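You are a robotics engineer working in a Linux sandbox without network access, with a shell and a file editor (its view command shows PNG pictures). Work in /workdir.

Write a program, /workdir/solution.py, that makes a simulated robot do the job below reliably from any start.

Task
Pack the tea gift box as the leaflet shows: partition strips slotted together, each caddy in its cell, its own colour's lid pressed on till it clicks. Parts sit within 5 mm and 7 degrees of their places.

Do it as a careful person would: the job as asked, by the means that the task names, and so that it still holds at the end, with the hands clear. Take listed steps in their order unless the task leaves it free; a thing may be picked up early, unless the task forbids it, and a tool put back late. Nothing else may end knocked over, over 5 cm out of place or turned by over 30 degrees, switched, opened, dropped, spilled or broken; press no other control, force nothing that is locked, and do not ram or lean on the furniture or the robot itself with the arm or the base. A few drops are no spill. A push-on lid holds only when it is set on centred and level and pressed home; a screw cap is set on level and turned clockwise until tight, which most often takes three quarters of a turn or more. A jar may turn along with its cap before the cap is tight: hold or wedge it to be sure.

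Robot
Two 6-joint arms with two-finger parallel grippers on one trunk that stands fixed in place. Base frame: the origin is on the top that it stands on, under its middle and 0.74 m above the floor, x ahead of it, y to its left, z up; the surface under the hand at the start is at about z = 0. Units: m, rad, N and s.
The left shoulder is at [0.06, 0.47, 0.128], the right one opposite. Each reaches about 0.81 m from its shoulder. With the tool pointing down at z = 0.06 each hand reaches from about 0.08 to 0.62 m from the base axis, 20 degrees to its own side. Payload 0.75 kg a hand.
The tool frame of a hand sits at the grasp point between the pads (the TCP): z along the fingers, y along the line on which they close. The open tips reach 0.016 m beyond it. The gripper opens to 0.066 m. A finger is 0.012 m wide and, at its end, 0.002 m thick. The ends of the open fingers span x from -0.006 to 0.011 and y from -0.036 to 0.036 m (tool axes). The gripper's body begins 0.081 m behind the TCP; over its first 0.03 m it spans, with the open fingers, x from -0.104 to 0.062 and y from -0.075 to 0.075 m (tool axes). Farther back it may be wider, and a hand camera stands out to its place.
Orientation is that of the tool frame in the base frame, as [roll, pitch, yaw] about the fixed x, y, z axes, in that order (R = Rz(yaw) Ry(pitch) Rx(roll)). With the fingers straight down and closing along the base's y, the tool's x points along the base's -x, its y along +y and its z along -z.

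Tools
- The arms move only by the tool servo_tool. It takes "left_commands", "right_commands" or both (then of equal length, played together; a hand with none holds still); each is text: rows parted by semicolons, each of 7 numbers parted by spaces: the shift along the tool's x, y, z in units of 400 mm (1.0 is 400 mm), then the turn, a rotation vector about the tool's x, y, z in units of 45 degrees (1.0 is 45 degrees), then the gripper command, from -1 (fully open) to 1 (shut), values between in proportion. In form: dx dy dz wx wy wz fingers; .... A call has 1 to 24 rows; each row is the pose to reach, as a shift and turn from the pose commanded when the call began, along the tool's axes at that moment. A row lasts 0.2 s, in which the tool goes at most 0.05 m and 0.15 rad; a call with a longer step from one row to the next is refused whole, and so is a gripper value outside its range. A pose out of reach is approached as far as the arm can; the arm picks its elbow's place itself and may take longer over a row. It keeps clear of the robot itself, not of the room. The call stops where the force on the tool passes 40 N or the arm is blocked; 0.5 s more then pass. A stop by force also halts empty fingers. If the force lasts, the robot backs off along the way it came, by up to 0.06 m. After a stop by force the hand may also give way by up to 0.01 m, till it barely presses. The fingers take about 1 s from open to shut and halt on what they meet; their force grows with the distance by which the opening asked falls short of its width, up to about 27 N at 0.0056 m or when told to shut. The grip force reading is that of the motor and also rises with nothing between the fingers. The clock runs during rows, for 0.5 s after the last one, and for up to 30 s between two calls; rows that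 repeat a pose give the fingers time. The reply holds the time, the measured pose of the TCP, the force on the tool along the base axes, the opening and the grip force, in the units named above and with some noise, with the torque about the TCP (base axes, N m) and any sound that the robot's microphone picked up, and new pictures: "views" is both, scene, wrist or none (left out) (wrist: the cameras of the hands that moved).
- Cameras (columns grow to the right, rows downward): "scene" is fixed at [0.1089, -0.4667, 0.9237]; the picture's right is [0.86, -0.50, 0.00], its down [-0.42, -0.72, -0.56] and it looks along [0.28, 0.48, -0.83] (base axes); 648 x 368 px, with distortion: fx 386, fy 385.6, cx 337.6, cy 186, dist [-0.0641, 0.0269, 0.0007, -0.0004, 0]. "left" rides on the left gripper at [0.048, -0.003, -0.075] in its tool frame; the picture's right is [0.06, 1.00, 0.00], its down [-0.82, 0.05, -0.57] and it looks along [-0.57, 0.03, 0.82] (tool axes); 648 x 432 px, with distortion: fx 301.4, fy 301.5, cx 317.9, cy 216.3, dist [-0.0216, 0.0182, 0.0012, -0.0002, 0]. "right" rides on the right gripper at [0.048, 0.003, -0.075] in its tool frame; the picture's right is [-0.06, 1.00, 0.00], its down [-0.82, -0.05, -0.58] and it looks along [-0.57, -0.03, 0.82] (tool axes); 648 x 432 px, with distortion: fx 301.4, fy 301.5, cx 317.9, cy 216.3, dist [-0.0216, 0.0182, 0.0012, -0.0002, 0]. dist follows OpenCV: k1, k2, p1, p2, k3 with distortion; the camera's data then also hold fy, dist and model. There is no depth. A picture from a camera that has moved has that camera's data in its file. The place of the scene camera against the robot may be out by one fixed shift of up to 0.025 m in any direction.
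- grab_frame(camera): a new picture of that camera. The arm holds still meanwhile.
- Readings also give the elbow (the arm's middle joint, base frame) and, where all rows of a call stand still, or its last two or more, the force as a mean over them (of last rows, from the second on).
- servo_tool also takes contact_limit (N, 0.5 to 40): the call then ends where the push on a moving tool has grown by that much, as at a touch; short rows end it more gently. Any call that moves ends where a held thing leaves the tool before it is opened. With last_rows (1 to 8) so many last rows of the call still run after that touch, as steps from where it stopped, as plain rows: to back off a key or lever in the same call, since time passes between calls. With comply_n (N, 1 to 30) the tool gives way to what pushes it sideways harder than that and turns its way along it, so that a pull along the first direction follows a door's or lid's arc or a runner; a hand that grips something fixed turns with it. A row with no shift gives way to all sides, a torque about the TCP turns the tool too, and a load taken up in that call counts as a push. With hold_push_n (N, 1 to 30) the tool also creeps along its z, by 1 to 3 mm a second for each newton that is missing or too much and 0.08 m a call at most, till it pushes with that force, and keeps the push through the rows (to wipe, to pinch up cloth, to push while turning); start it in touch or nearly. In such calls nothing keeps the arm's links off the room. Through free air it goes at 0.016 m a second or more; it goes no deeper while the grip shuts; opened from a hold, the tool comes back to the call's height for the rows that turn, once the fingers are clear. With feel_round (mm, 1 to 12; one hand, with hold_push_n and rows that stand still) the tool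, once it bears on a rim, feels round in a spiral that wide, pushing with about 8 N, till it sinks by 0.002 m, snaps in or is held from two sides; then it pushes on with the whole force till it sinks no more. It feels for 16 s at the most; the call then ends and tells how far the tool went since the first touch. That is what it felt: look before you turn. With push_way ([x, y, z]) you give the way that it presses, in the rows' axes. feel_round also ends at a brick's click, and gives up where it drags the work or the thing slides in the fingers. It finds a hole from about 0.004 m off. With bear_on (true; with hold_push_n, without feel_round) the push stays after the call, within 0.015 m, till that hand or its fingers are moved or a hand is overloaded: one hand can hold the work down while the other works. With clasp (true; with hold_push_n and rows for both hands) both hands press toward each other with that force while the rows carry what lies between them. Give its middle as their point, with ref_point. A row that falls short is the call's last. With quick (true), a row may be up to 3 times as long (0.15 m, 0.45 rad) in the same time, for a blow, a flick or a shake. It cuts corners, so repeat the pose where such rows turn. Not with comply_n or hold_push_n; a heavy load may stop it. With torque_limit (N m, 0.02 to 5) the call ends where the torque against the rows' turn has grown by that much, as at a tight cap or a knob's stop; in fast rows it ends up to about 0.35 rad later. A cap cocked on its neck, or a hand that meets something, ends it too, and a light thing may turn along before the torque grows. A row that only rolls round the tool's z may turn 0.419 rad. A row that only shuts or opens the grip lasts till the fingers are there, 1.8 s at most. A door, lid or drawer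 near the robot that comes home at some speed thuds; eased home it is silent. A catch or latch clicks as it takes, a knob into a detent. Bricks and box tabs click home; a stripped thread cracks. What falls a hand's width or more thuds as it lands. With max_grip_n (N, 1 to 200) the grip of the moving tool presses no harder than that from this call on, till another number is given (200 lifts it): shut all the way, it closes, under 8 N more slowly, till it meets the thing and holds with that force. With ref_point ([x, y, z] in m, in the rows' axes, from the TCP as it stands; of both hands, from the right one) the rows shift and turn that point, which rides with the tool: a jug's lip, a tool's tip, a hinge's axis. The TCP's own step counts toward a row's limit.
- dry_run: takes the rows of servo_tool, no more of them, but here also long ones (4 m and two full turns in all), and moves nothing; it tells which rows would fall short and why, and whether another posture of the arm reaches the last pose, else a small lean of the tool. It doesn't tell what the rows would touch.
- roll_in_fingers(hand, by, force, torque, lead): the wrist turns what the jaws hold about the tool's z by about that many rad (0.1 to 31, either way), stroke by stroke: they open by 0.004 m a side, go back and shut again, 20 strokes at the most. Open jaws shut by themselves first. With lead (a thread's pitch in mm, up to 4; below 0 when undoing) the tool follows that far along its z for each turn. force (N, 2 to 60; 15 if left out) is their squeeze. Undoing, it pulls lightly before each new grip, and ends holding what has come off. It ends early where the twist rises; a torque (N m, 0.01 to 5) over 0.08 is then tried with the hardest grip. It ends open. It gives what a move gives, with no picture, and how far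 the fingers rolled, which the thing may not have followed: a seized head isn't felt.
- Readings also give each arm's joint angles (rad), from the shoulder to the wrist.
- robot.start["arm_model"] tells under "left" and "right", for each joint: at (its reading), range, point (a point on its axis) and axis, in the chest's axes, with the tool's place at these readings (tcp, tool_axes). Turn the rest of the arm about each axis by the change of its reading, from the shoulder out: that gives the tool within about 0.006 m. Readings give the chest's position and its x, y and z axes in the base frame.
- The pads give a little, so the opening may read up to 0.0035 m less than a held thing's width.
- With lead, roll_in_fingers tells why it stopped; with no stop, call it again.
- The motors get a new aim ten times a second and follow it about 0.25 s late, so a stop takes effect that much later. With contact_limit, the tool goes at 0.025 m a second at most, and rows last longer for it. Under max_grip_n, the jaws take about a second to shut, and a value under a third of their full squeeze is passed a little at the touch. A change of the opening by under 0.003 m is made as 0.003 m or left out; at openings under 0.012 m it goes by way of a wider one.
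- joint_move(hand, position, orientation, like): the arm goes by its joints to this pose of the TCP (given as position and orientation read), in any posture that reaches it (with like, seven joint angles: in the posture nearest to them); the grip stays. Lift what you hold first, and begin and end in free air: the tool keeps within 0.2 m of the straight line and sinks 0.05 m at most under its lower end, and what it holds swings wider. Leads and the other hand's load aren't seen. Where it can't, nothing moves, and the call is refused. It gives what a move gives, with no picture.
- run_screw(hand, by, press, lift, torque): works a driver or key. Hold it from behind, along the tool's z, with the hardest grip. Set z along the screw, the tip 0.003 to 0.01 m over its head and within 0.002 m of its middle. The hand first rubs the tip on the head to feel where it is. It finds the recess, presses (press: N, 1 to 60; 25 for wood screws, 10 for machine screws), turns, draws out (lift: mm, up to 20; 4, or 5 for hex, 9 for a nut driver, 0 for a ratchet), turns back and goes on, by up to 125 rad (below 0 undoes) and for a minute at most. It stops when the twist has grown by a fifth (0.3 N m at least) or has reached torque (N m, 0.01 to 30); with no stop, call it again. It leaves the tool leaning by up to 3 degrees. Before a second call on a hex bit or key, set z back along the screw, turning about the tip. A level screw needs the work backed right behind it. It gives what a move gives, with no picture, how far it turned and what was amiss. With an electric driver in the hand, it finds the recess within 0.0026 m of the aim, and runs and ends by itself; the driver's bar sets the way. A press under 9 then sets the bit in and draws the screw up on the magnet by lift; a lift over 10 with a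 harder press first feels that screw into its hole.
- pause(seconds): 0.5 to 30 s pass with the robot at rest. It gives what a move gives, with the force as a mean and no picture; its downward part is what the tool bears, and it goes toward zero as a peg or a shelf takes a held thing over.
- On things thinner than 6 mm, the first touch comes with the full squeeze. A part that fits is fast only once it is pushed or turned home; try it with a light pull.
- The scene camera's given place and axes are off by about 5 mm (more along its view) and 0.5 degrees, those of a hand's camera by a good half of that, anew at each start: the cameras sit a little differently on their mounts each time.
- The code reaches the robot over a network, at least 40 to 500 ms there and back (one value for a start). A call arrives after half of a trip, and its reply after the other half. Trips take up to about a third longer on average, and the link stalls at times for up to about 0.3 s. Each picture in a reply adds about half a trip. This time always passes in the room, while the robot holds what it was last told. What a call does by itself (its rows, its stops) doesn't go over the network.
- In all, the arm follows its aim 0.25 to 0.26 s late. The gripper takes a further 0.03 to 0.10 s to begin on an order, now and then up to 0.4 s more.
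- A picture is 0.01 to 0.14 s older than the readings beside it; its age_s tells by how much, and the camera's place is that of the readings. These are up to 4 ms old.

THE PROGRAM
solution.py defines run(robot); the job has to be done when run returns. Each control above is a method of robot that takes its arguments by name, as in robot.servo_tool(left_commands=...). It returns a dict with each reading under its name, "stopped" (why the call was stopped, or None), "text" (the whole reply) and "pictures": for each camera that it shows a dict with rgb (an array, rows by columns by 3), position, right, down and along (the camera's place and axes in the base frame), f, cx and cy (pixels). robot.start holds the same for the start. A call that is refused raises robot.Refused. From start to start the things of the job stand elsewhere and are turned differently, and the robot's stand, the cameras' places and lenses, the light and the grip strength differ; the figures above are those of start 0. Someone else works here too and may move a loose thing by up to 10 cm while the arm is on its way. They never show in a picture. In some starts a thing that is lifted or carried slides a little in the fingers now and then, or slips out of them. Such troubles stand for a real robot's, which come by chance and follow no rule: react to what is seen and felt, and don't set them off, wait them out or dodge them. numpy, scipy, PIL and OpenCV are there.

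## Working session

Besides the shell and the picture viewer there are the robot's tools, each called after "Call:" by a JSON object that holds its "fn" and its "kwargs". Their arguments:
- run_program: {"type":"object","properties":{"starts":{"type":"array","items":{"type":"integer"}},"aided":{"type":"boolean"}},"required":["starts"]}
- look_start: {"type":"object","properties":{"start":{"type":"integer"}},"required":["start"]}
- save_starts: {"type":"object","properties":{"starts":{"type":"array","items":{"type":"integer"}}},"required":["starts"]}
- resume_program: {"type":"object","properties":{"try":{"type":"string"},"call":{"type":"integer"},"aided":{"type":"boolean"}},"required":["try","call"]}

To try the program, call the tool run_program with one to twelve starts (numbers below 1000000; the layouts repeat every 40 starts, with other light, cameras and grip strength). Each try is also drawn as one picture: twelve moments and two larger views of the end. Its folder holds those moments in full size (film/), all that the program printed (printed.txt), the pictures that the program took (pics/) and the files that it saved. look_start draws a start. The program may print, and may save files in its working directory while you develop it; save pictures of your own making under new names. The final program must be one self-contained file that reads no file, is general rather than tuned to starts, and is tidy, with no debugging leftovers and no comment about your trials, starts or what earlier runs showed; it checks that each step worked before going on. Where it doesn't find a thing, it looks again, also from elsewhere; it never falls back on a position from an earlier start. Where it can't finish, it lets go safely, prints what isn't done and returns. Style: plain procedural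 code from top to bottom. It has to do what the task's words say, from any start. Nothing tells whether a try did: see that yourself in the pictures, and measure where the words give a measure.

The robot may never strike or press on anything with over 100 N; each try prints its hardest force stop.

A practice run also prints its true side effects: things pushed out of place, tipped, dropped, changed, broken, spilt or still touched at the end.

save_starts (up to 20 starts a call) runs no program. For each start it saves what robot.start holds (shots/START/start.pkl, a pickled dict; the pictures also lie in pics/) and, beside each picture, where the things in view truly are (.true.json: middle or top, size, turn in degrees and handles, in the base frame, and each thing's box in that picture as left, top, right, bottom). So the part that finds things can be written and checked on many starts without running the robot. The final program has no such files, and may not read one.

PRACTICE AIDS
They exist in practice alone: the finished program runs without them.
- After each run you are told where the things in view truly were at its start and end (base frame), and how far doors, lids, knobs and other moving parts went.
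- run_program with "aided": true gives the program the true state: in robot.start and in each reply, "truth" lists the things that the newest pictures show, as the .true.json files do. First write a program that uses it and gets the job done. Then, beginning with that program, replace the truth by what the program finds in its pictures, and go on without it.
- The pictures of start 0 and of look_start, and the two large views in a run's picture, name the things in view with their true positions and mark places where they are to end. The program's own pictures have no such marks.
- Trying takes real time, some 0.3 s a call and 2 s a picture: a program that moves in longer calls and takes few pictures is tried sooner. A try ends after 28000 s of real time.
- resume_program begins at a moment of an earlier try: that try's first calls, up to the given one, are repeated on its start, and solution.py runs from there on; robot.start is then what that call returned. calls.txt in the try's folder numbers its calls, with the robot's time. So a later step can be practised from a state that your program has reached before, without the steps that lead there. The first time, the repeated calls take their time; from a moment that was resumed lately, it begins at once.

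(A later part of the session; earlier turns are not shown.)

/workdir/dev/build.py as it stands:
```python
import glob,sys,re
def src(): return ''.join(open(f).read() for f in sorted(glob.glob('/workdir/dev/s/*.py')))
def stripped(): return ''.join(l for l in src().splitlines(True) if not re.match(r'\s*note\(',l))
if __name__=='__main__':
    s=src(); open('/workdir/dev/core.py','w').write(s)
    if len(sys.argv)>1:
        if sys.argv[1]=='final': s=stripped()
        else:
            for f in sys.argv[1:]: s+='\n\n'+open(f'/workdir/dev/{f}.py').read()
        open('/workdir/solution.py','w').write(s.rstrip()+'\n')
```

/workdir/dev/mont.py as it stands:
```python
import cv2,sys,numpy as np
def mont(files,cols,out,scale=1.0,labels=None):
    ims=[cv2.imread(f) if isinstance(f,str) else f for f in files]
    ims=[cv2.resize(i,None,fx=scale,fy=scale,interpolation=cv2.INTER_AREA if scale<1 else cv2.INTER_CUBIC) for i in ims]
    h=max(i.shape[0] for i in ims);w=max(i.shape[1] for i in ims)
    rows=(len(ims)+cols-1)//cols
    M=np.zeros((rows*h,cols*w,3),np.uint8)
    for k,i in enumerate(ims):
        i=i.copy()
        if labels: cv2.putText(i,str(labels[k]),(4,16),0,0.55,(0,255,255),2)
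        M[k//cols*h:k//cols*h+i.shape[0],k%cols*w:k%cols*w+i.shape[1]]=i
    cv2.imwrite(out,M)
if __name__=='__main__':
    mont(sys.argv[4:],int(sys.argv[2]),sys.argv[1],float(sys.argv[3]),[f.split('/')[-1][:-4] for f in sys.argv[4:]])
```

Call:
{"fn": "run_program", "kwargs": {"starts": [4001,4002,4003,4004,4005,4006,4007,4008,4009,4010,4012,4032]}}

```text
start 4001: the program ran to its end; ended at 1082 s after 643 calls; force stops 0; side effects: none; picture: runs/037_start4001/film.png
truly, at the start (base frame, m): long partition strip middle [0.497, -0.05, 0.031], turned -90.0 degrees; short partition strip middle [0.234, -0.05, 0.031], turned -90.0 degrees; short partition strip middle [0.272, -0.05, 0.031], turned -90.0 degrees; short partition strip middle [0.31, -0.05, 0.031], turned -90.0 degrees; tea caddy middle [0.355, 0.193, 0.043], turned 21.0 degrees; tea caddy middle [0.192, 0.129, 0.038], turned -10.0 degrees; tea caddy middle [0.402, 0.296, 0.043], turned 69.0 degrees; tea caddy middle [0.474, 0.134, 0.043], turned -84.0 degrees; tea caddy middle [0.515, 0.209, 0.043], turned -114.0 degrees; tea caddy middle [0.372, 0.12, 0.043], turned -78.0 degrees; tea caddy middle [0.099, 0.197, 0.035], turned 62.0 degrees; tea caddy middle [0.255, 0.366, 0.035], turned -135.0 degrees; red caddy lid middle [0.369, -0.235, 0.016], turned 93.0 degrees; orange caddy lid middle [0.224, -0.389, 0.016], turned 111.0 degrees; yellow caddy lid middle [0.143, -0.3, 0.008], turned 135.0 degrees; green caddy lid middle [0.454, -0.329, 0.016], turned -143.0 degrees
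truly, at the end (base frame, m): long partition strip middle [0.4, -0.051, 0.035], turned -90.0 degrees; short partition strip middle [0.399, -0.105, 0.035], turned -180.0 degrees; short partition strip middle [0.399, 0.003, 0.035], turned 0.0 degrees; short partition strip middle [0.399, -0.05, 0.035], turned 180.0 degrees; tea caddy middle [0.425, 0.031, 0.047], turned 36.0 degrees; tea caddy middle [0.425, -0.023, 0.047], turned 110.0 degrees; tea caddy middle [0.427, -0.079, 0.047], turned 25.0 degrees; tea caddy middle [0.425, -0.132, 0.047], turned -174.0 degrees; tea caddy middle [0.372, 0.031, 0.047], turned -84.0 degrees; tea caddy middle [0.373, -0.023, 0.047], turned -63.0 degrees; tea caddy middle [0.372, -0.076, 0.047], turned 77.0 degrees; tea caddy middle [0.373, -0.131, 0.047], turned -179.0 degrees; red caddy lid middle [0.426, 0.031, 0.079], turned 49.0 degrees; orange caddy lid middle [0.425, -0.023, 0.078], turned 126.0 degrees; yellow caddy lid middle [0.427, -0.079, 0.078], turned 105.0 degrees; green caddy lid middle [0.425, -0.132, 0.078], turned -38.0 degrees
green caddy: it is not where it was
The box is packed.

start 4002: the program ran to its end; ended at 1133 s after 690 calls; force stops 0; side effects: none; picture: runs/037_start4002/film.png
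truly, at the start (base frame, m): long partition strip middle [0.497, -0.05, 0.031], turned -90.0 degrees; short partition strip middle [0.234, -0.05, 0.031], turned -90.0 degrees; short partition strip middle [0.272, -0.05, 0.031], turned -90.0 degrees; short partition strip middle [0.31, -0.05, 0.031], turned -90.0 degrees; tea caddy middle [0.372, 0.196, 0.043], turned -102.0 degrees; tea caddy middle [0.175, 0.115, 0.023], turned -93.0 degrees; tea caddy middle [0.375, 0.305, 0.043], turned -81.0 degrees; tea caddy middle [0.452, 0.12, 0.043], turned -102.0 degrees; tea caddy middle [0.49, 0.19, 0.043], turned -26.0 degrees; tea caddy middle [0.372, 0.12, 0.043], turned -78.0 degrees; tea caddy middle [0.284, 0.212, 0.043], turned -124.0 degrees; tea caddy middle [0.276, 0.365, 0.035], turned 85.0 degrees; red caddy lid middle [0.372, -0.22, 0.016], turned -90.0 degrees; orange caddy lid middle [0.265, -0.387, 0.016], turned -170.0 degrees; yellow caddy lid middle [0.213, -0.28, 0.015], turned -160.0 degrees; green caddy lid middle [0.479, -0.283, 0.016], turned -90.0 degrees
truly, at the end (base frame, m): long partition strip middle [0.402, -0.05, 0.035], turned -90.0 degrees; short partition strip middle [0.403, -0.103, 0.035], turned 179.0 degrees; short partition strip middle [0.402, 0.004, 0.035], turned 0.0 degrees; short partition strip middle [0.402, -0.049, 0.035], turned -180.0 degrees; tea caddy middle [0.428, 0.03, 0.047], turned -102.0 degrees; tea caddy middle [0.429, -0.022, 0.047], turned 80.0 degrees; tea caddy middle [0.428, -0.077, 0.047], turned -112.0 degrees; tea caddy middle [0.429, -0.129, 0.047], turned -147.0 degrees; tea caddy middle [0.374, 0.03, 0.047], turned -41.0 degrees; tea caddy middle [0.374, -0.023, 0.047], turned -123.0 degrees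; tea caddy middle [0.374, -0.075, 0.047], turned -168.0 degrees; tea caddy middle [0.376, -0.13, 0.047], turned 26.0 degrees; red caddy lid middle [0.428, 0.03, 0.079], turned -45.0 degrees; orange caddy lid middle [0.429, -0.022, 0.078], turned -154.0 degrees; yellow caddy lid middle [0.428, -0.077, 0.078], turned 92.0 degrees; green caddy lid middle [0.429, -0.128, 0.079], turned -30.0 degrees
The box is packed.

start 4003: the program ran to its end; ended at 1168 s after 687 calls; force stops 0; side effects: none; picture: runs/037_start4003/film.png
truly, at the start (base frame, m): long partition strip middle [0.497, -0.05, 0.031], turned -90.0 degrees; short partition strip middle [0.234, -0.05, 0.031], turned -90.0 degrees; short partition strip middle [0.272, -0.05, 0.031], turned -90.0 degrees; short partition strip middle [0.31, -0.05, 0.031], turned -90.0 degrees; tea caddy middle [0.372, 0.196, 0.043], turned -102.0 degrees; tea caddy middle [0.166, 0.11, 0.035], turned 90.0 degrees; tea caddy middle [0.416, 0.298, 0.043], turned 17.0 degrees; tea caddy middle [0.444, 0.136, 0.043], turned -148.0 degrees; tea caddy middle [0.456, 0.215, 0.043], turned 138.0 degrees; tea caddy middle [0.372, 0.12, 0.043], turned -78.0 degrees; tea caddy middle [0.195, 0.311, 0.039], turned 109.0 degrees; tea caddy middle [0.115, 0.187, 0.035], turned 81.0 degrees; red caddy lid middle [0.372, -0.22, 0.016], turned -90.0 degrees; yellow caddy lid middle [0.198, -0.356, 0.012], turned 15.0 degrees; green caddy lid middle [0.378, -0.417, 0.016], turned 156.0 degrees; white caddy lid middle [0.226, -0.443, 0.013], turned 13.0 degrees
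truly, at the end (base frame, m): long partition strip middle [0.401, -0.052, 0.035], turned -90.0 degrees; short partition strip middle [0.401, -0.106, 0.035], turned -178.0 degrees; short partition strip middle [0.401, 0.002, 0.035], turned 0.0 degrees; short partition strip middle [0.401, -0.053, 0.035], turned -179.0 degrees; tea caddy middle [0.427, 0.029, 0.047], turned -147.0 degrees; tea caddy middle [0.43, -0.026, 0.047], turned 90.0 degrees; tea caddy middle [0.429, -0.079, 0.047], turned -44.0 degrees; tea caddy middle [0.429, -0.133, 0.047], turned -133.0 degrees; tea caddy middle [0.374, 0.028, 0.047], turned 170.0 degrees; tea caddy middle [0.375, -0.025, 0.047], turned -107.0 degrees; tea caddy middle [0.376, -0.079, 0.047], turned 54.0 degrees; tea caddy middle [0.376, -0.133, 0.047], turned 96.0 degrees; red caddy lid middle [0.427, 0.029, 0.078], turned -45.0 degrees; orange caddy lid middle [0.43, -0.026, 0.078], turned -2.0 degrees; yellow caddy lid middle [0.429, -0.079, 0.078], turned 2.0 degrees; green caddy lid middle [0.429, -0.133, 0.078], turned -174.0 degrees
yellow lid: it is not where it was
The box is packed.

start 4004: the program ran to its end; ended at 1213 s after 697 calls; force stops 0; side effects: none; picture: runs/037_start4004/film.png
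truly, at the start (base frame, m): long partition strip middle [0.497, 0.0, 0.031], turned -90.0 degrees; short partition strip middle [0.234, 0.0, 0.031], turned -90.0 degrees; short partition strip middle [0.272, 0.0, 0.031], turned -90.0 degrees; short partition strip middle [0.31, 0.0, 0.031], turned -90.0 degrees; tea caddy middle [0.46, 0.339, 0.043], turned -68.0 degrees; tea caddy middle [0.218, 0.154, 0.043], turned 106.0 degrees; tea caddy middle [0.461, 0.246, 0.043], turned -104.0 degrees; tea caddy middle [0.452, 0.17, 0.043], turned -102.0 degrees; tea caddy middle [0.581, 0.258, 0.023], turned 90.0 degrees; tea caddy middle [0.377, 0.198, 0.043], turned 89.0 degrees; tea caddy middle [0.242, 0.316, 0.043], turned -79.0 degrees; tea caddy middle [0.292, 0.246, 0.043], turned -90.0 degrees; red caddy lid middle [0.372, -0.17, 0.016], turned -90.0 degrees; orange caddy lid middle [0.226, -0.144, 0.016], turned -108.0 degrees; yellow caddy lid middle [0.261, -0.264, 0.016], turned -43.0 degrees; white caddy lid middle [0.286, -0.365, 0.016], turned 112.0 degrees
truly, at the end (base frame, m): long partition strip middle [0.398, -0.003, 0.035], turned -91.0 degrees; short partition strip middle [0.398, -0.057, 0.035], turned 179.0 degrees; short partition strip middle [0.398, 0.05, 0.035], turned 0.0 degrees; short partition strip middle [0.398, -0.003, 0.035], turned 0.0 degrees; tea caddy middle [0.429, 0.077, 0.047], turned -84.0 degrees; tea caddy middle [0.425, 0.024, 0.047], turned 120.0 degrees; tea caddy middle [0.424, -0.032, 0.047], turned -138.0 degrees; tea caddy middle [0.426, -0.084, 0.047], turned -105.0 degrees; tea caddy middle [0.372, 0.076, 0.047], turned -58.0 degrees; tea caddy middle [0.372, 0.022, 0.047], turned 178.0 degrees; tea caddy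 middle [0.371, -0.031, 0.047], turned -123.0 degrees; tea caddy middle [0.37, -0.081, 0.047], turned -136.0 degrees; red caddy lid middle [0.429, 0.077, 0.078], turned -121.0 degrees; orange caddy lid middle [0.425, 0.024, 0.078], turned -115.0 degrees; yellow caddy lid middle [0.424, -0.032, 0.078], turned -29.0 degrees; green caddy lid middle [0.426, -0.084, 0.078], turned -95.0 degrees
The box is packed.

start 4005: the program ran to its end; ended at 1184 s after 693 calls; force stops 0; side effects: none; picture: runs/037_start4005/film.png
truly, at the start (base frame, m): long partition strip middle [0.497, 0.05, 0.031], turned -90.0 degrees; short partition strip middle [0.234, 0.05, 0.031], turned -90.0 degrees; short partition strip middle [0.272, 0.05, 0.031], turned -90.0 degrees; short partition strip middle [0.31, 0.05, 0.031], turned -90.0 degrees; tea caddy middle [0.359, 0.365, 0.043], turned 171.0 degrees; tea caddy middle [0.163, 0.252, 0.023], turned 84.0 degrees; tea caddy middle [0.445, 0.406, 0.043], turned -53.0 degrees; tea caddy middle [0.454, 0.251, 0.043], turned -5.0 degrees; tea caddy middle [0.578, 0.309, 0.023], turned -89.0 degrees; tea caddy middle [0.376, 0.244, 0.043], turned 118.0 degrees; tea caddy middle [0.289, 0.312, 0.043], turned 69.0 degrees; tea caddy middle [0.157, 0.349, 0.035], turned 56.0 degrees; red caddy lid middle [0.372, -0.12, 0.016], turned -90.0 degrees; orange caddy lid middle [0.253, -0.192, 0.016], turned 47.0 degrees; yellow caddy lid middle [0.26, -0.049, 0.016], turned 82.0 degrees; green caddy lid middle [0.442, -0.249, 0.016], turned 91.0 degrees
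truly, at the end (base frame, m): long partition strip middle [0.4, 0.05, 0.035], turned -90.0 degrees; short partition strip middle [0.4, -0.003, 0.035], turned 0.0 degrees; short partition strip middle [0.399, 0.104, 0.035], turned 0.0 degrees; short partition strip middle [0.4, 0.05, 0.035], turned 0.0 degrees; tea caddy middle [0.426, 0.131, 0.047], turned 171.0 degrees; tea caddy middle [0.426, 0.076, 0.047], turned -60.0 degrees; tea caddy middle [0.428, 0.023, 0.047], turned -100.0 degrees; tea caddy middle [0.428, -0.032, 0.047], turned -34.0 degrees; tea caddy middle [0.373, 0.131, 0.047], turned -82.0 degrees; tea caddy middle [0.371, 0.076, 0.047], turned -166.0 degrees; tea caddy middle [0.374, 0.022, 0.047], turned 160.0 degrees; tea caddy middle [0.372, -0.031, 0.047], turned 25.0 degrees; red caddy lid middle [0.426, 0.131, 0.078], turned -75.0 degrees; orange caddy lid middle [0.426, 0.076, 0.078], turned 17.0 degrees; yellow caddy lid middle [0.428, 0.023, 0.078], turned 143.0 degrees; green caddy lid middle [0.429, -0.032, 0.079], turned 107.0 degrees
The box is packed.

start 4006: the program ran to its end; ended at 1356 s after 838 calls; force stops 1, the hardest at 40 N; side effects: none; picture: runs/037_start4006/film.png
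truly, at the start (base frame, m): long partition strip middle [0.497, -0.05, 0.031], turned -90.0 degrees; short partition strip middle [0.234, -0.05, 0.031], turned -90.0 degrees; short partition strip middle [0.272, -0.05, 0.031], turned -90.0 degrees; short partition strip middle [0.31, -0.05, 0.031], turned -90.0 degrees; tea caddy middle [0.479, 0.273, 0.043], turned -124.0 degrees; tea caddy middle [0.231, 0.11, 0.043], turned 19.0 degrees; tea caddy middle [0.329, 0.303, 0.043], turned 167.0 degrees; tea caddy middle [0.455, 0.134, 0.043], turned -4.0 degrees; tea caddy middle [0.452, 0.196, 0.043], turned -90.0 degrees; tea caddy middle [0.379, 0.104, 0.043], turned 164.0 degrees; tea caddy middle [0.223, 0.232, 0.043], turned -26.0 degrees; tea caddy middle [0.252, 0.318, 0.043], turned -24.0 degrees; red caddy lid middle [0.372, -0.22, 0.016], turned -90.0 degrees; yellow caddy lid middle [0.209, -0.393, 0.014], turned -123.0 degrees; green caddy lid middle [0.522, -0.316, 0.016], turned -22.0 degrees; white caddy lid middle [0.129, -0.275, 0.008], turned 98.0 degrees
truly, at the end (base frame, m): long partition strip middle [0.401, -0.05, 0.035], turned -91.0 degrees; short partition strip middle [0.4, -0.103, 0.035], turned 179.0 degrees; short partition strip middle [0.401, 0.004, 0.035], turned 5.0 degrees; short partition strip middle [0.401, -0.05, 0.035], turned 179.0 degrees; tea caddy middle [0.429, 0.031, 0.047], turned -154.0 degrees; tea caddy middle [0.427, -0.023, 0.047], turned -12.0 degrees; tea caddy middle [0.426, -0.076, 0.047], turned 167.0 degrees; tea caddy middle [0.427, -0.13, 0.047], turned 56.0 degrees; tea caddy middle [0.372, 0.027, 0.047], turned -47.0 degrees; tea caddy middle [0.374, -0.024, 0.047], turned 147.0 degrees; tea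 caddy middle [0.372, -0.076, 0.047], turned -56.0 degrees; tea caddy middle [0.37, -0.129, 0.047], turned -69.0 degrees; red caddy lid middle [0.429, 0.031, 0.078], turned -121.0 degrees; orange caddy lid middle [0.427, -0.023, 0.078], turned -133.0 degrees; yellow caddy lid middle [0.426, -0.076, 0.078], turned 100.0 degrees; green caddy lid middle [0.427, -0.13, 0.078], turned -22.0 degrees
white lid: the fingers missed it
white lid: it is not where it was
white lid: it does not sit right
white lid: the fingers missed it
white lid: it is not where it was
white lid: it does not go in
Not done: white lid

start 4007: the program ran to its end; ended at 1111 s after 640 calls; force stops 0; side effects: none; picture: runs/037_start4007/film.png
truly, at the start (base frame, m): long partition strip middle [0.447, 0.0, 0.031], turned -90.0 degrees; short partition strip middle [0.184, 0.0, 0.031], turned -90.0 degrees; short partition strip middle [0.222, 0.0, 0.031], turned -90.0 degrees; short partition strip middle [0.26, 0.0, 0.031], turned -90.0 degrees; tea caddy middle [0.305, 0.238, 0.043], turned 164.0 degrees; tea caddy middle [0.148, 0.181, 0.039], turned -145.0 degrees; tea caddy middle [0.383, 0.357, 0.043], turned 101.0 degrees; tea caddy middle [0.428, 0.179, 0.043], turned -110.0 degrees; tea caddy middle [0.454, 0.267, 0.043], turned -100.0 degrees; tea caddy middle [0.322, 0.17, 0.043], turned -78.0 degrees; tea caddy middle [0.183, 0.262, 0.043], turned 98.0 degrees; tea caddy middle [0.124, 0.336, 0.023], turned 93.0 degrees; red caddy lid middle [0.331, -0.158, 0.016], turned 83.0 degrees; orange caddy lid middle [0.227, -0.353, 0.016], turned 87.0 degrees; yellow caddy lid middle [0.241, -0.148, 0.016], turned 12.0 degrees; green caddy lid middle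 [0.349, -0.389, 0.014], turned -165.0 degrees
truly, at the end (base frame, m): long partition strip middle [0.351, -0.001, 0.035], turned -90.0 degrees; short partition strip middle [0.35, -0.055, 0.035], turned -180.0 degrees; short partition strip middle [0.35, 0.052, 0.035], turned -1.0 degrees; short partition strip middle [0.35, -0.001, 0.035], turned 0.0 degrees; tea caddy middle [0.377, 0.024, 0.047], turned 94.0 degrees; tea caddy middle [0.376, -0.029, 0.047], turned 71.0 degrees; tea caddy middle [0.376, -0.083, 0.047], turned -110.0 degrees; tea caddy middle [0.323, 0.079, 0.047], turned -115.0 degrees; tea caddy middle [0.325, 0.025, 0.047], turned 27.0 degrees; tea caddy middle [0.322, -0.028, 0.047], turned 54.0 degrees; tea caddy middle [0.322, -0.083, 0.047], turned -37.0 degrees; red caddy lid middle [0.375, 0.077, 0.078], turned 113.0 degrees; orange caddy lid middle [0.377, 0.024, 0.078], turned 133.0 degrees; yellow caddy lid middle [0.376, -0.029, 0.078], turned -19.0 degrees; green caddy lid middle [0.376, -0.083, 0.078], turned -1.0 degrees; white caddy lid middle [0.323, 0.079, 0.078], turned 133.0 degrees
The box is packed.

start 4008: the program ran to its end; ended at 1087 s after 646 calls; force stops 0; side effects: none; picture: runs/037_start4008/film.png
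truly, at the start (base frame, m): long partition strip middle [0.497, 0.05, 0.031], turned -90.0 degrees; short partition strip middle [0.234, 0.05, 0.031], turned -90.0 degrees; short partition strip middle [0.272, 0.05, 0.031], turned -90.0 degrees; short partition strip middle [0.31, 0.05, 0.031], turned -90.0 degrees; tea caddy middle [0.384, 0.312, 0.043], turned 154.0 degrees; tea caddy middle [0.168, 0.225, 0.035], turned 135.0 degrees; tea caddy middle [0.441, 0.387, 0.043], turned -99.0 degrees; tea caddy middle [0.452, 0.22, 0.043], turned -102.0 degrees; tea caddy middle [0.452, 0.296, 0.043], turned -90.0 degrees; tea caddy middle [0.372, 0.22, 0.043], turned -78.0 degrees; tea caddy middle [0.243, 0.393, 0.043], turned 54.0 degrees; tea caddy middle [0.257, 0.47, 0.035], turned 175.0 degrees; red caddy lid middle [0.368, -0.142, 0.016], turned -15.0 degrees; orange caddy lid middle [0.284, -0.081, 0.016], turned -132.0 degrees; yellow caddy lid middle [0.129, -0.105, 0.008], turned 59.0 degrees; green caddy lid middle [0.357, -0.324, 0.016], turned -1.0 degrees
truly, at the end (base frame, m): long partition strip middle [0.399, 0.049, 0.035], turned -90.0 degrees; short partition strip middle [0.399, -0.005, 0.035], turned 180.0 degrees; short partition strip middle [0.399, 0.103, 0.035], turned 0.0 degrees; short partition strip middle [0.399, 0.049, 0.035], turned -1.0 degrees; tea caddy middle [0.426, 0.131, 0.047], turned 139.0 degrees; tea caddy middle [0.428, 0.076, 0.047], turned -120.0 degrees; tea caddy middle [0.426, 0.022, 0.047], turned -144.0 degrees; tea caddy middle [0.427, -0.032, 0.047], turned -117.0 degrees; tea caddy middle [0.372, 0.129, 0.047], turned -91.0 degrees; tea caddy middle [0.371, 0.077, 0.047], turned 12.0 degrees; tea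 caddy middle [0.372, 0.023, 0.047], turned 38.0 degrees; tea caddy middle [0.372, -0.032, 0.047], turned 99.0 degrees; red caddy lid middle [0.426, 0.131, 0.078], turned 90.0 degrees; orange caddy lid middle [0.428, 0.076, 0.078], turned -162.0 degrees; yellow caddy lid middle [0.426, 0.023, 0.079], turned 59.0 degrees; green caddy lid middle [0.427, -0.032, 0.078], turned 29.0 degrees
The box is packed.

start 4009: the program ran to its end; ended at 1276 s after 682 calls; force stops 0; side effects: none; picture: runs/037_start4009/film.png
truly, at the start (base frame, m): long partition strip middle [0.497, 0.0, 0.031], turned -90.0 degrees; short partition strip middle [0.234, 0.0, 0.031], turned -90.0 degrees; short partition strip middle [0.272, 0.0, 0.031], turned -90.0 degrees; short partition strip middle [0.31, 0.0, 0.031], turned -90.0 degrees; tea caddy middle [0.374, 0.293, 0.043], turned -12.0 degrees; tea caddy middle [0.144, 0.203, 0.035], turned 56.0 degrees; tea caddy middle [0.345, 0.375, 0.043], turned 93.0 degrees; tea caddy middle [0.452, 0.17, 0.043], turned -102.0 degrees; tea caddy middle [0.473, 0.282, 0.043], turned 8.0 degrees; tea caddy middle [0.372, 0.17, 0.043], turned -78.0 degrees; tea caddy middle [0.232, 0.428, 0.023], turned 177.0 degrees; tea caddy middle [0.238, 0.281, 0.043], turned 17.0 degrees; red caddy lid middle [0.372, -0.17, 0.016], turned -90.0 degrees; orange caddy lid middle [0.083, -0.091, 0.008], turned 110.0 degrees; yellow caddy lid middle [0.235, -0.258, 0.016], turned 5.0 degrees; green caddy lid middle [0.503, -0.257, 0.016], turned -72.0 degrees
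truly, at the end (base frame, m): long partition strip middle [0.401, -0.001, 0.035], turned -90.0 degrees; short partition strip middle [0.401, -0.054, 0.035], turned 180.0 degrees; short partition strip middle [0.401, 0.053, 0.035], turned -1.0 degrees; short partition strip middle [0.402, 0.0, 0.035], turned -178.0 degrees; tea caddy middle [0.429, 0.079, 0.047], turned 3.0 degrees; tea caddy middle [0.429, 0.026, 0.047], turned 71.0 degrees; tea caddy middle [0.429, -0.029, 0.047], turned 79.0 degrees; tea caddy middle [0.43, -0.081, 0.047], turned -57.0 degrees; tea caddy middle [0.375, 0.08, 0.047], turned -7.0 degrees; tea caddy middle [0.374, 0.025, 0.047], turned 12.0 degrees; tea caddy middle [0.375, -0.028, 0.047], turned 158.0 degrees; tea caddy middle [0.376, -0.081, 0.047], turned -13.0 degrees; red caddy lid middle [0.429, 0.079, 0.079], turned -29.0 degrees; orange caddy lid middle [0.429, 0.026, 0.079], turned 20.0 degrees; yellow caddy lid middle [0.429, -0.029, 0.078], turned 35.0 degrees; green caddy lid middle [0.43, -0.081, 0.078], turned 153.0 degrees
The box is packed.

start 4010: the program ran to its end; ended at 1243 s after 715 calls; force stops 0; side effects: none; picture: runs/037_start4010/film.png
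truly, at the start (base frame, m): long partition strip middle [0.497, 0.0, 0.031], turned -90.0 degrees; short partition strip middle [0.234, 0.0, 0.031], turned -90.0 degrees; short partition strip middle [0.272, 0.0, 0.031], turned -90.0 degrees; short partition strip middle [0.31, 0.0, 0.031], turned -90.0 degrees; tea caddy middle [0.372, 0.246, 0.043], turned -102.0 degrees; tea caddy middle [0.292, 0.17, 0.043], turned -90.0 degrees; tea caddy middle [0.461, 0.311, 0.043], turned 10.0 degrees; tea caddy middle [0.478, 0.166, 0.043], turned -146.0 degrees; tea caddy middle [0.359, 0.313, 0.043], turned -77.0 degrees; tea caddy middle [0.372, 0.17, 0.043], turned -78.0 degrees; tea caddy middle [0.282, 0.357, 0.043], turned 5.0 degrees; tea caddy middle [0.192, 0.294, 0.035], turned 53.0 degrees; red caddy lid middle [0.338, -0.189, 0.016], turned 74.0 degrees; orange caddy lid middle [0.203, -0.306, 0.013], turned 89.0 degrees; yellow caddy lid middle [0.302, -0.392, 0.013], turned 62.0 degrees; green caddy lid middle [0.438, -0.265, 0.016], turned -71.0 degrees
truly, at the end (base frame, m): long partition strip middle [0.4, 0.0, 0.035], turned -90.0 degrees; short partition strip middle [0.4, -0.054, 0.035], turned 180.0 degrees; short partition strip middle [0.4, 0.054, 0.035], turned 0.0 degrees; short partition strip middle [0.4, 0.0, 0.035], turned 3.0 degrees; tea caddy middle [0.428, 0.081, 0.047], turned -57.0 degrees; tea caddy middle [0.428, 0.026, 0.047], turned -89.0 degrees; tea caddy middle [0.427, -0.027, 0.047], turned -20.0 degrees; tea caddy middle [0.426, -0.081, 0.047], turned -101.0 degrees; tea caddy middle [0.372, 0.079, 0.047], turned -92.0 degrees; tea caddy middle [0.372, 0.025, 0.047], turned 12.0 degrees; tea caddy middle [0.374,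 -0.026, 0.047], turned -40.0 degrees; tea caddy middle [0.372, -0.082, 0.047], turned -112.0 degrees; red caddy lid middle [0.428, 0.081, 0.079], turned 136.0 degrees; orange caddy lid middle [0.428, 0.026, 0.078], turned -32.0 degrees; yellow caddy lid middle [0.427, -0.027, 0.078], turned -146.0 degrees; green caddy lid middle [0.426, -0.081, 0.079], turned 4.0 degrees
red lid: it is not where it was
black caddy: it slipped out of the fingers
The box is packed.

start 4012: the program ran to its end; ended at 1077 s after 676 calls; force stops 0; side effects: none; picture: runs/037_start4012/film.png
truly, at the start (base frame, m): long partition strip middle [0.497, 0.0, 0.031], turned -90.0 degrees; short partition strip middle [0.234, 0.0, 0.031], turned -90.0 degrees; short partition strip middle [0.272, 0.0, 0.031], turned -90.0 degrees; short partition strip middle [0.31, 0.0, 0.031], turned -90.0 degrees; tea caddy middle [0.358, 0.286, 0.043], turned -50.0 degrees; tea caddy middle [0.159, 0.14, 0.035], turned -74.0 degrees; tea caddy middle [0.432, 0.364, 0.043], turned 132.0 degrees; tea caddy middle [0.485, 0.209, 0.043], turned -7.0 degrees; tea caddy middle [0.58, 0.286, 0.023], turned 98.0 degrees; tea caddy middle [0.372, 0.17, 0.043], turned -78.0 degrees; tea caddy middle [0.24, 0.338, 0.043], turned 77.0 degrees; tea caddy middle [0.166, 0.244, 0.035], turned 6.0 degrees; red caddy lid middle [0.372, -0.17, 0.016], turned -90.0 degrees; orange caddy lid middle [0.223, -0.388, 0.013], turned 58.0 degrees; yellow caddy lid middle [0.069, -0.085, 0.008], turned 70.0 degrees; green caddy lid middle [0.481, -0.345, 0.016], turned 66.0 degrees
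truly, at the end (base frame, m): long partition strip middle [0.401, -0.001, 0.035], turned -90.0 degrees; short partition strip middle [0.401, -0.055, 0.035], turned 180.0 degrees; short partition strip middle [0.4, 0.052, 0.035], turned 0.0 degrees; short partition strip middle [0.401, -0.001, 0.035], turned 0.0 degrees; tea caddy middle [0.428, 0.081, 0.047], turned -65.0 degrees; tea caddy middle [0.429, 0.024, 0.047], turned -58.0 degrees; tea caddy middle [0.429, -0.029, 0.047], turned 87.0 degrees; tea caddy middle [0.427, -0.081, 0.047], turned -51.0 degrees; tea caddy middle [0.375, 0.079, 0.047], turned -75.0 degrees; tea caddy middle [0.373, 0.024, 0.047], turned -78.0 degrees; tea caddy middle [0.373, -0.029, 0.047], turned 27.0 degrees; tea caddy middle [0.375, -0.081, 0.047], turned 6.0 degrees; red caddy lid middle [0.428, 0.081, 0.078], turned -119.0 degrees; orange caddy lid middle [0.429, 0.024, 0.078], turned -137.0 degrees; yellow caddy lid middle [0.429, -0.029, 0.078], turned 10.0 degrees; green caddy lid middle [0.427, -0.082, 0.079], turned 171.0 degrees
The box is packed.

start 4032: the program ran to its end; ended at 1245 s after 723 calls; force stops 0; side effects: none; picture: runs/037_start4032/film.png
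truly, at the start (base frame, m): long partition strip middle [0.497, -0.05, 0.031], turned -90.0 degrees; short partition strip middle [0.234, -0.05, 0.031], turned -90.0 degrees; short partition strip middle [0.272, -0.05, 0.031], turned -90.0 degrees; short partition strip middle [0.31, -0.05, 0.031], turned -90.0 degrees; tea caddy middle [0.458, 0.295, 0.043], turned 103.0 degrees; tea caddy middle [0.277, 0.085, 0.043], turned 161.0 degrees; tea caddy middle [0.375, 0.321, 0.043], turned 122.0 degrees; tea caddy middle [0.478, 0.126, 0.043], turned -14.0 degrees; tea caddy middle [0.486, 0.208, 0.043], turned -56.0 degrees; tea caddy middle [0.372, 0.12, 0.043], turned -78.0 degrees; tea caddy middle [0.228, 0.208, 0.043], turned 57.0 degrees; tea caddy middle [0.173, 0.298, 0.023], turned 92.0 degrees; red caddy lid middle [0.372, -0.22, 0.016], turned -90.0 degrees; orange caddy lid middle [0.248, -0.295, 0.016], turned 49.0 degrees; yellow caddy lid middle [0.224, -0.386, 0.016], turned 14.0 degrees; white caddy lid middle [0.255, -0.198, 0.016], turned 104.0 degrees
truly, at the end (base frame, m): long partition strip middle [0.399, -0.049, 0.035], turned -90.0 degrees; short partition strip middle [0.399, -0.103, 0.035], turned 174.0 degrees; short partition strip middle [0.399, 0.005, 0.035], turned 0.0 degrees; short partition strip middle [0.399, -0.049, 0.035], turned -180.0 degrees; tea caddy middle [0.428, 0.031, 0.047], turned 88.0 degrees; tea caddy middle [0.428, -0.022, 0.047], turned -170.0 degrees; tea caddy middle [0.425, -0.077, 0.047], turned 62.0 degrees; tea caddy middle [0.427, -0.131, 0.047], turned -28.0 degrees; tea caddy middle [0.373, 0.032, 0.047], turned -41.0 degrees; tea caddy middle [0.371, -0.022, 0.047], turned -78.0 degrees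; tea caddy middle [0.372, -0.074, 0.047], turned 26.0 degrees; tea caddy middle [0.37, -0.125, 0.047], turned -98.0 degrees; red caddy lid middle [0.428, 0.031, 0.078], turned -105.0 degrees; orange caddy lid middle [0.428, -0.022, 0.078], turned 49.0 degrees; yellow caddy lid middle [0.425, -0.077, 0.078], turned 89.0 degrees; green caddy lid middle [0.427, -0.131, 0.078], turned -95.0 degrees
black lid: it is not where it was
The box is packed.
```

```bash
cd /workdir; ls runs/037_start4006/pics/*.png | awk -F/ '{print $NF}' | sed 's/.png//' | tail -95 | tr '\n' ' '; echo; grep -n "joint_move" runs/037_start4006/calls.txt | tail -5; grep -v "servo_tool$\|joint_move$" runs/037_start4006/calls.txt | head
```

```text
342_right 343_right 344_right 345_right 355_right 364_right 376_right 377_right 379_right 380_right 391_right 399_right 412_right 413_right 414_right 415_right 425_right 434_right 446_right 448_left 449_left 463_left 477_left 479_right 480_right 497_right 508_right 510_left 511_left 521_left 534_right 535_right 544_right 558_right 560_left 561_left 577_left 585_right 586_right 595_right 605_right 606_right 607_right 608_right 616_right 617_right 620_right 621_right 622_right 623_right 624_right 626_right 627_right 637_right 646_right 662_right 664_left 665_left 680_left 681_left 692_left 703_left 704_left 705_left 706_left 707_left 709_right 710_right 711_right 722_right 733_right 747_right 754_right 764_right 773_right 785_right 799_left 800_left 802_right 803_right 804_right 816_right 824_right 825_right 826_right 827_right 838_right 852_right 868_right 869_right 870_right 871_right 880_right 888_right 898_right 
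1:1 0.8 s joint_move
3:3 4.2 s joint_move
604:604 1010.4 s joint_move
```

View /workdir/runs/037_start4006/film.png

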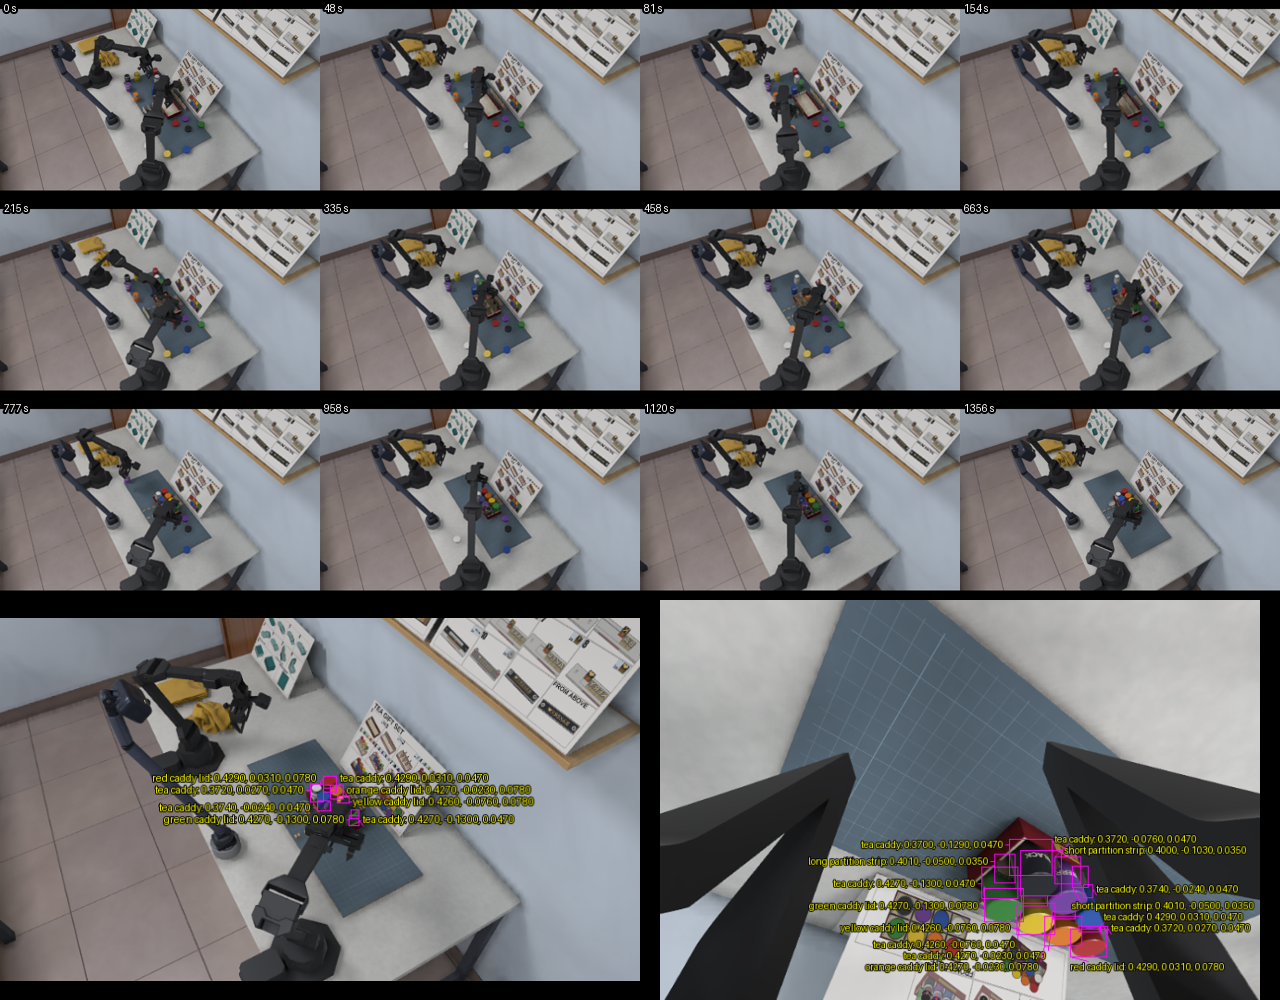

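```bash
cd /workdir; P=runs/037_start4006/pics; python dev/mont.py tmp/m4006.png 4 0.55 $(for n in 605_right 606_right 607_right 608_right 616_right 617_right 620_right 624_right 626_right 627_right 637_right 646_right 662_right 664_left 665_left 680_left 681_left 692_left 703_left 707_left 709_right 710_right 711_right 722_right 733_right 747_right 754_right 799_left; do echo $P/$n.png; done)
```

```text
(no output)
```

View /workdir/tmp/m4006.png

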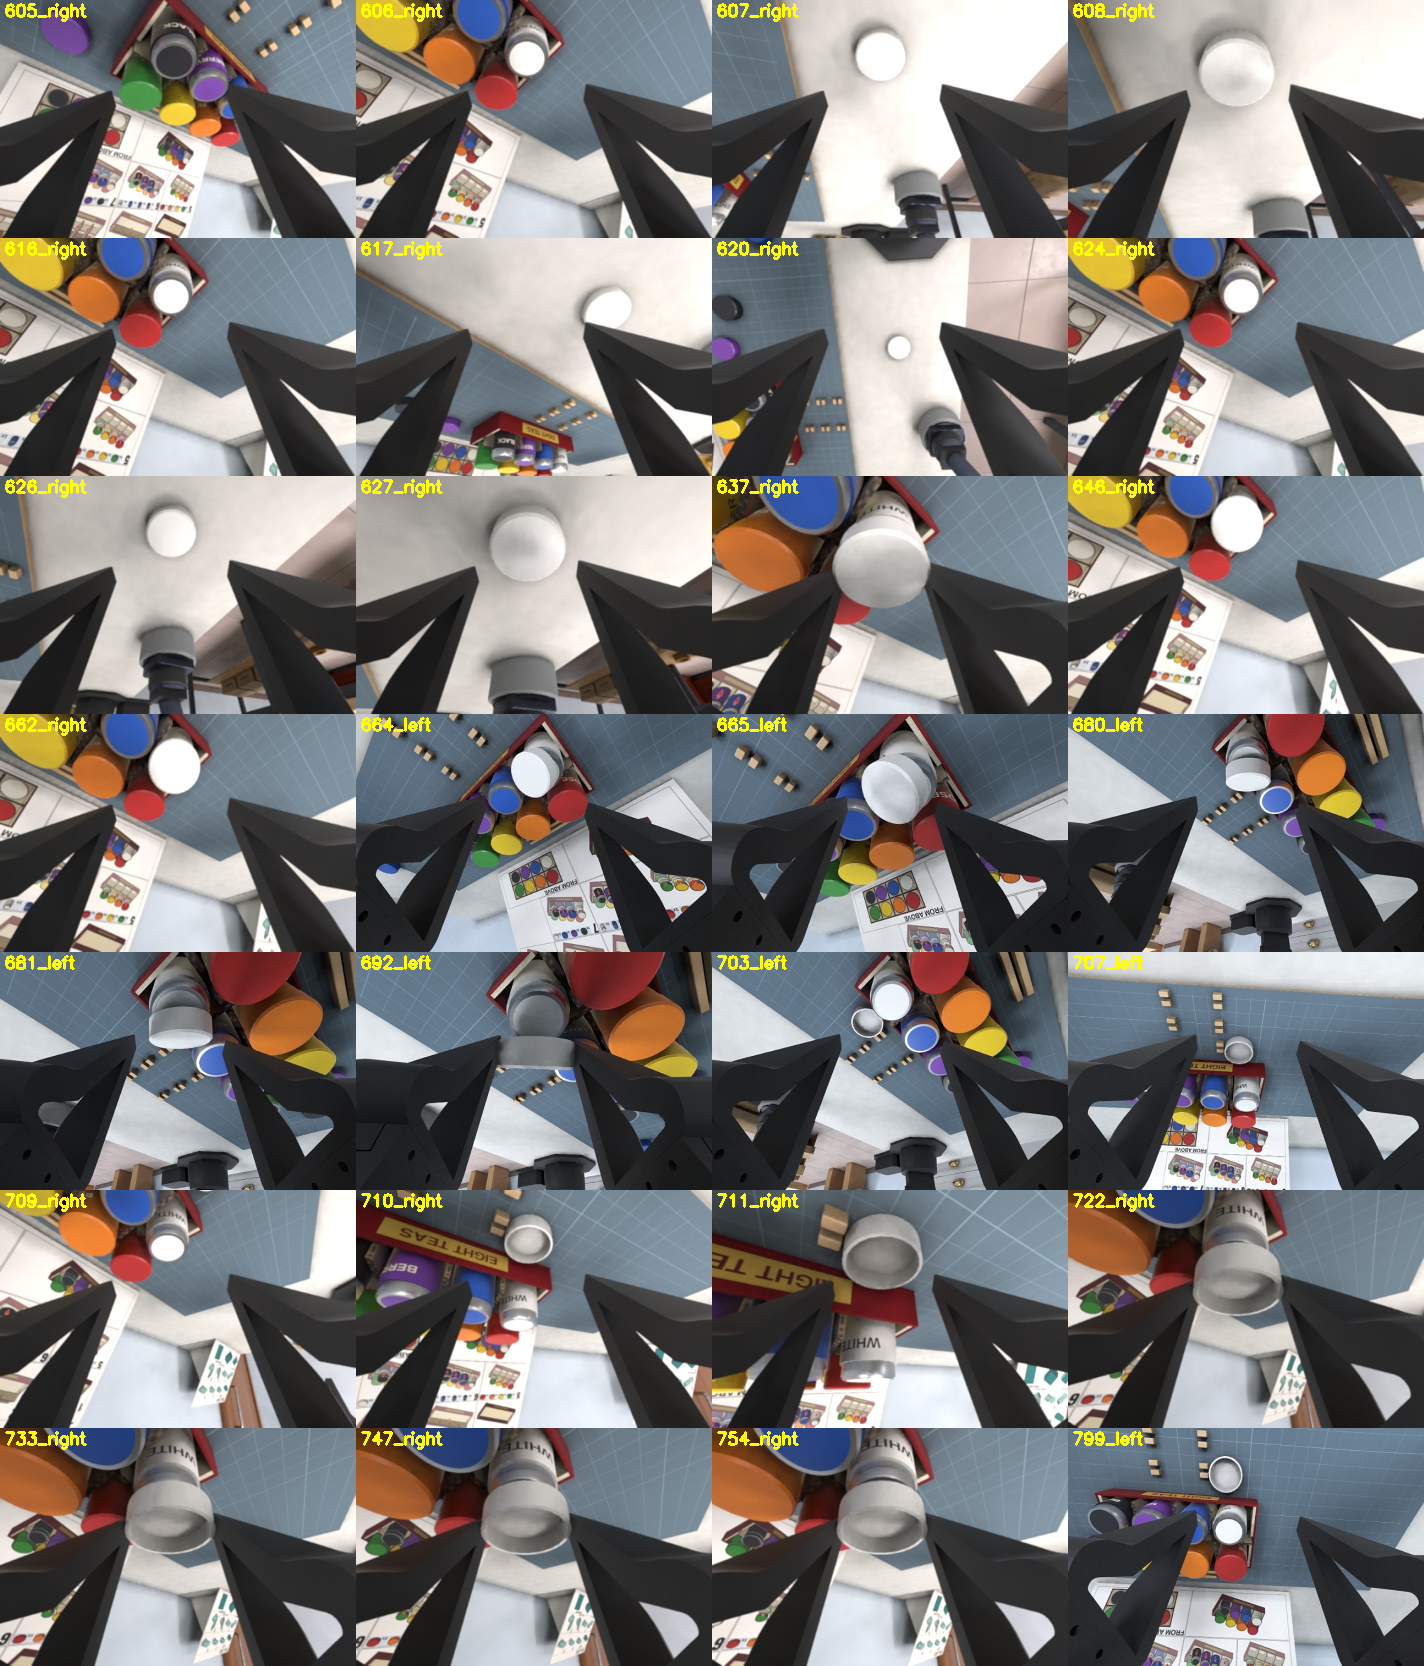

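```bash
cd /workdir/dev; echo '{}' > cfg.json; python build.py x_dev; cat st.py | head -40; cat s/30_edges.py | sed -n 85,159p
```

```text
import sys,glob,re
for d in sorted(glob.glob(f'/workdir/runs/{sys.argv[1]}_start*'),key=lambda d:int(d.split('start')[-1])):
    try: T=open(d+'/log.txt').read().split('\n')
    except Exception: continue
    ev=[];cur=''
    for l in T:
        m=re.match(r'\[(\d+)\] (\w+) ?(.*)',l)
        if not m: continue
        k,w,rest=m.groups()
        if w=='STEP': p=rest.split(); cur=p[0]+':'+(p[1][0]+p[2][:3])
        elif w=='TROUBLE': ev.append(f'{cur}@{k} {rest[:28]}')
        elif w=='JAM': ev.append(f'{cur}@{k} J{float(rest):.0f}')
        elif w=='STOP': ev.append(f'{cur}@{k} STOP'+(' left' if 'left the' in rest else ' force' if 'force' in rest else ' reach' if 'reach' in rest else rest[:50]))
        elif w in('moved','gone','SLID','FIX','CRASH'): ev.append(f'{cur}@{k} {w} {rest[:14]}')
        elif w=='DONE': ev.append(f'DONE {k} {rest}')
    ev=[e for i,e in enumerate(ev) if not i or re.sub(r'@\d+','',e)!=re.sub(r'@\d+','',ev[i-1])]
    print(d.split('/')[-1],'|',' | '.join(ev), '' if ev and ev[-1].startswith('DONE') else '| LAST '+cur)


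def find_edges(view, outline, reach, thin=False):
    """Look across the outline, up to reach pixels each way, for its edges (or for thin bright lines).

    Gives the points in sight, their normals in the picture, and the offsets and strengths found.
    """
    pixels, depth = project(view, outline[:, :3])
    in_sight = (depth > 0.02) & lookup(view.free, pixels)
    outline, pixels = outline[in_sight], pixels[in_sight]
    if not len(outline):
        return outline[:, :3], pixels, np.zeros(0), np.zeros(0)
    along = unit(project(view, outline[:, :3] + 1e-4 * outline[:, 3:6])[0] - pixels)
    inward = project(view, outline[:, :3] + 1e-4 * outline[:, 6:9])[0] - pixels
    normal = along[:, ::-1] * [1, -1]
    normal *= np.where((inward * normal).sum(1) < 0, -1, 1)[:, None]
    offsets = np.arange(-reach - 2.5, reach + 2.6, 0.5)
    spread = np.array([-3, -1.5, 0, 1.5, 3] if thin else [-1.5, 0, 1.5])
    across = pixels[:, None, None] + normal[:, None, None] * offsets[:, None, None]
    profile = sample(view.image, across + along[:, None, None] * spread[:, None]).mean(2)
    step = np.minimum(profile[:, 4:-4] - profile[:, :-8], profile[:, 4:-4] - profile[:, 8:]) if thin \
        else profile[:, 6:-2] - profile[:, 2:-6]
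    contrast = outline[:, None, 9:]
    strength = np.where(contrast.any(-1), (step * contrast).sum(-1), norm(step, axis=-1))
    offsets = offsets[5:-5]
    before, peak, after = strength[:, :-2], strength[:, 1:-1], strength[:, 2:]
    crest = np.where((peak >= before) & (peak > after), peak, 0)
    best = np.arange(len(outline)), np.argmax(np.sqrt(np.maximum(crest, 0)) * np.exp(-0.7 * (offsets / reach) ** 2), 1)
    bow = np.minimum(before[best] - 2 * peak[best] + after[best], -1e-6)
    found = offsets[best[1]] + np.clip(0.25 * (before - after)[best] / bow, -0.5, 0.5)
    return outline[:, :3], normal, found, crest[best]


def align(views, edges_of, pose, prior, reaches, solids=(), lines_of=None):
    """Move a pose till the outline that belongs to it lies on the edges in the views.

    edges_of and lines_of give edges and thin lines in the pose's own frame, for an eye in that frame. The
    prior is the inverse covariance of the pose. Gives the pose, what the pictures tell about it (an inverse
    covariance, and the step they alone would add), how many points were in sight and the share that fit.
    """
    first, told, pull, count, fitting = pose, np.zeros((6, 6)), np.zeros(6), 0, 0
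    for reach in reaches:
        slopes, misses, count = [np.zeros((0, 6))], [np.zeros(0)], 0
        for view in views:
            eye = view.camera[:3, 3]
            for source, thin in [(edges_of, False)] + [(lines_of, True)] * (lines_of is not None and reach <= 4):
                outline = source((eye - pose[:3, 3]) @ pose[:3, :3])
                outline[:, :9] = (outline[:, :9].reshape(-1, 3) @ pose[:3, :3].T).reshape(-1, 9)
                outline[:, :3] += pose[:3, 3]
                outline = outline[~hidden(solids, eye, outline[:, :3])]
                points, normal, miss, strength = find_edges(view, outline, reach, thin)
                local = (points - eye) @ view.camera[:3, :3]
                across = normal * view.focal / local[:, 2:]
                slope = np.c_[across, -(across * local[:, :2]).sum(1) / local[:, 2]] @ view.camera[:3, :3].T
                found = strength > (5 if thin else 7)
                slopes.append(np.c_[slope, np.cross(points - pose[:3, 3], slope)][found])
                misses.append(miss[found])
                count += found.sum() if thin else len(points)
        slope, miss = np.concatenate(slopes), np.concatenate(misses)
        step, drift, scale = np.zeros(6), gap(pose, first), reach / 4
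        for _ in range(5):
            weight = 1 / (1 + ((miss - slope @ step) / scale) ** 2) / (2.5 * scale) ** 2
            told = slope.T @ (slope * weight[:, None])
            step = np.linalg.solve(told + prior, slope.T @ (weight * miss) - prior @ drift)
        pose, pull = nudged(pose, step), prior @ (drift + step)
        fitting = np.sum(np.abs(miss - slope @ step) < 1.2)
    return Record(pose=pose, told=told, rest=np.linalg.solve(told + 1e-3 * prior, pull), count=count,
                  share=fitting / max(count, 1))


def loosely(shift, turn):
    """A prior with these spreads."""
    return np.diag(1 / np.r_[np.broadcast_to(shift, 3), np.broadcast_to(turn, 3)] ** 2)
```

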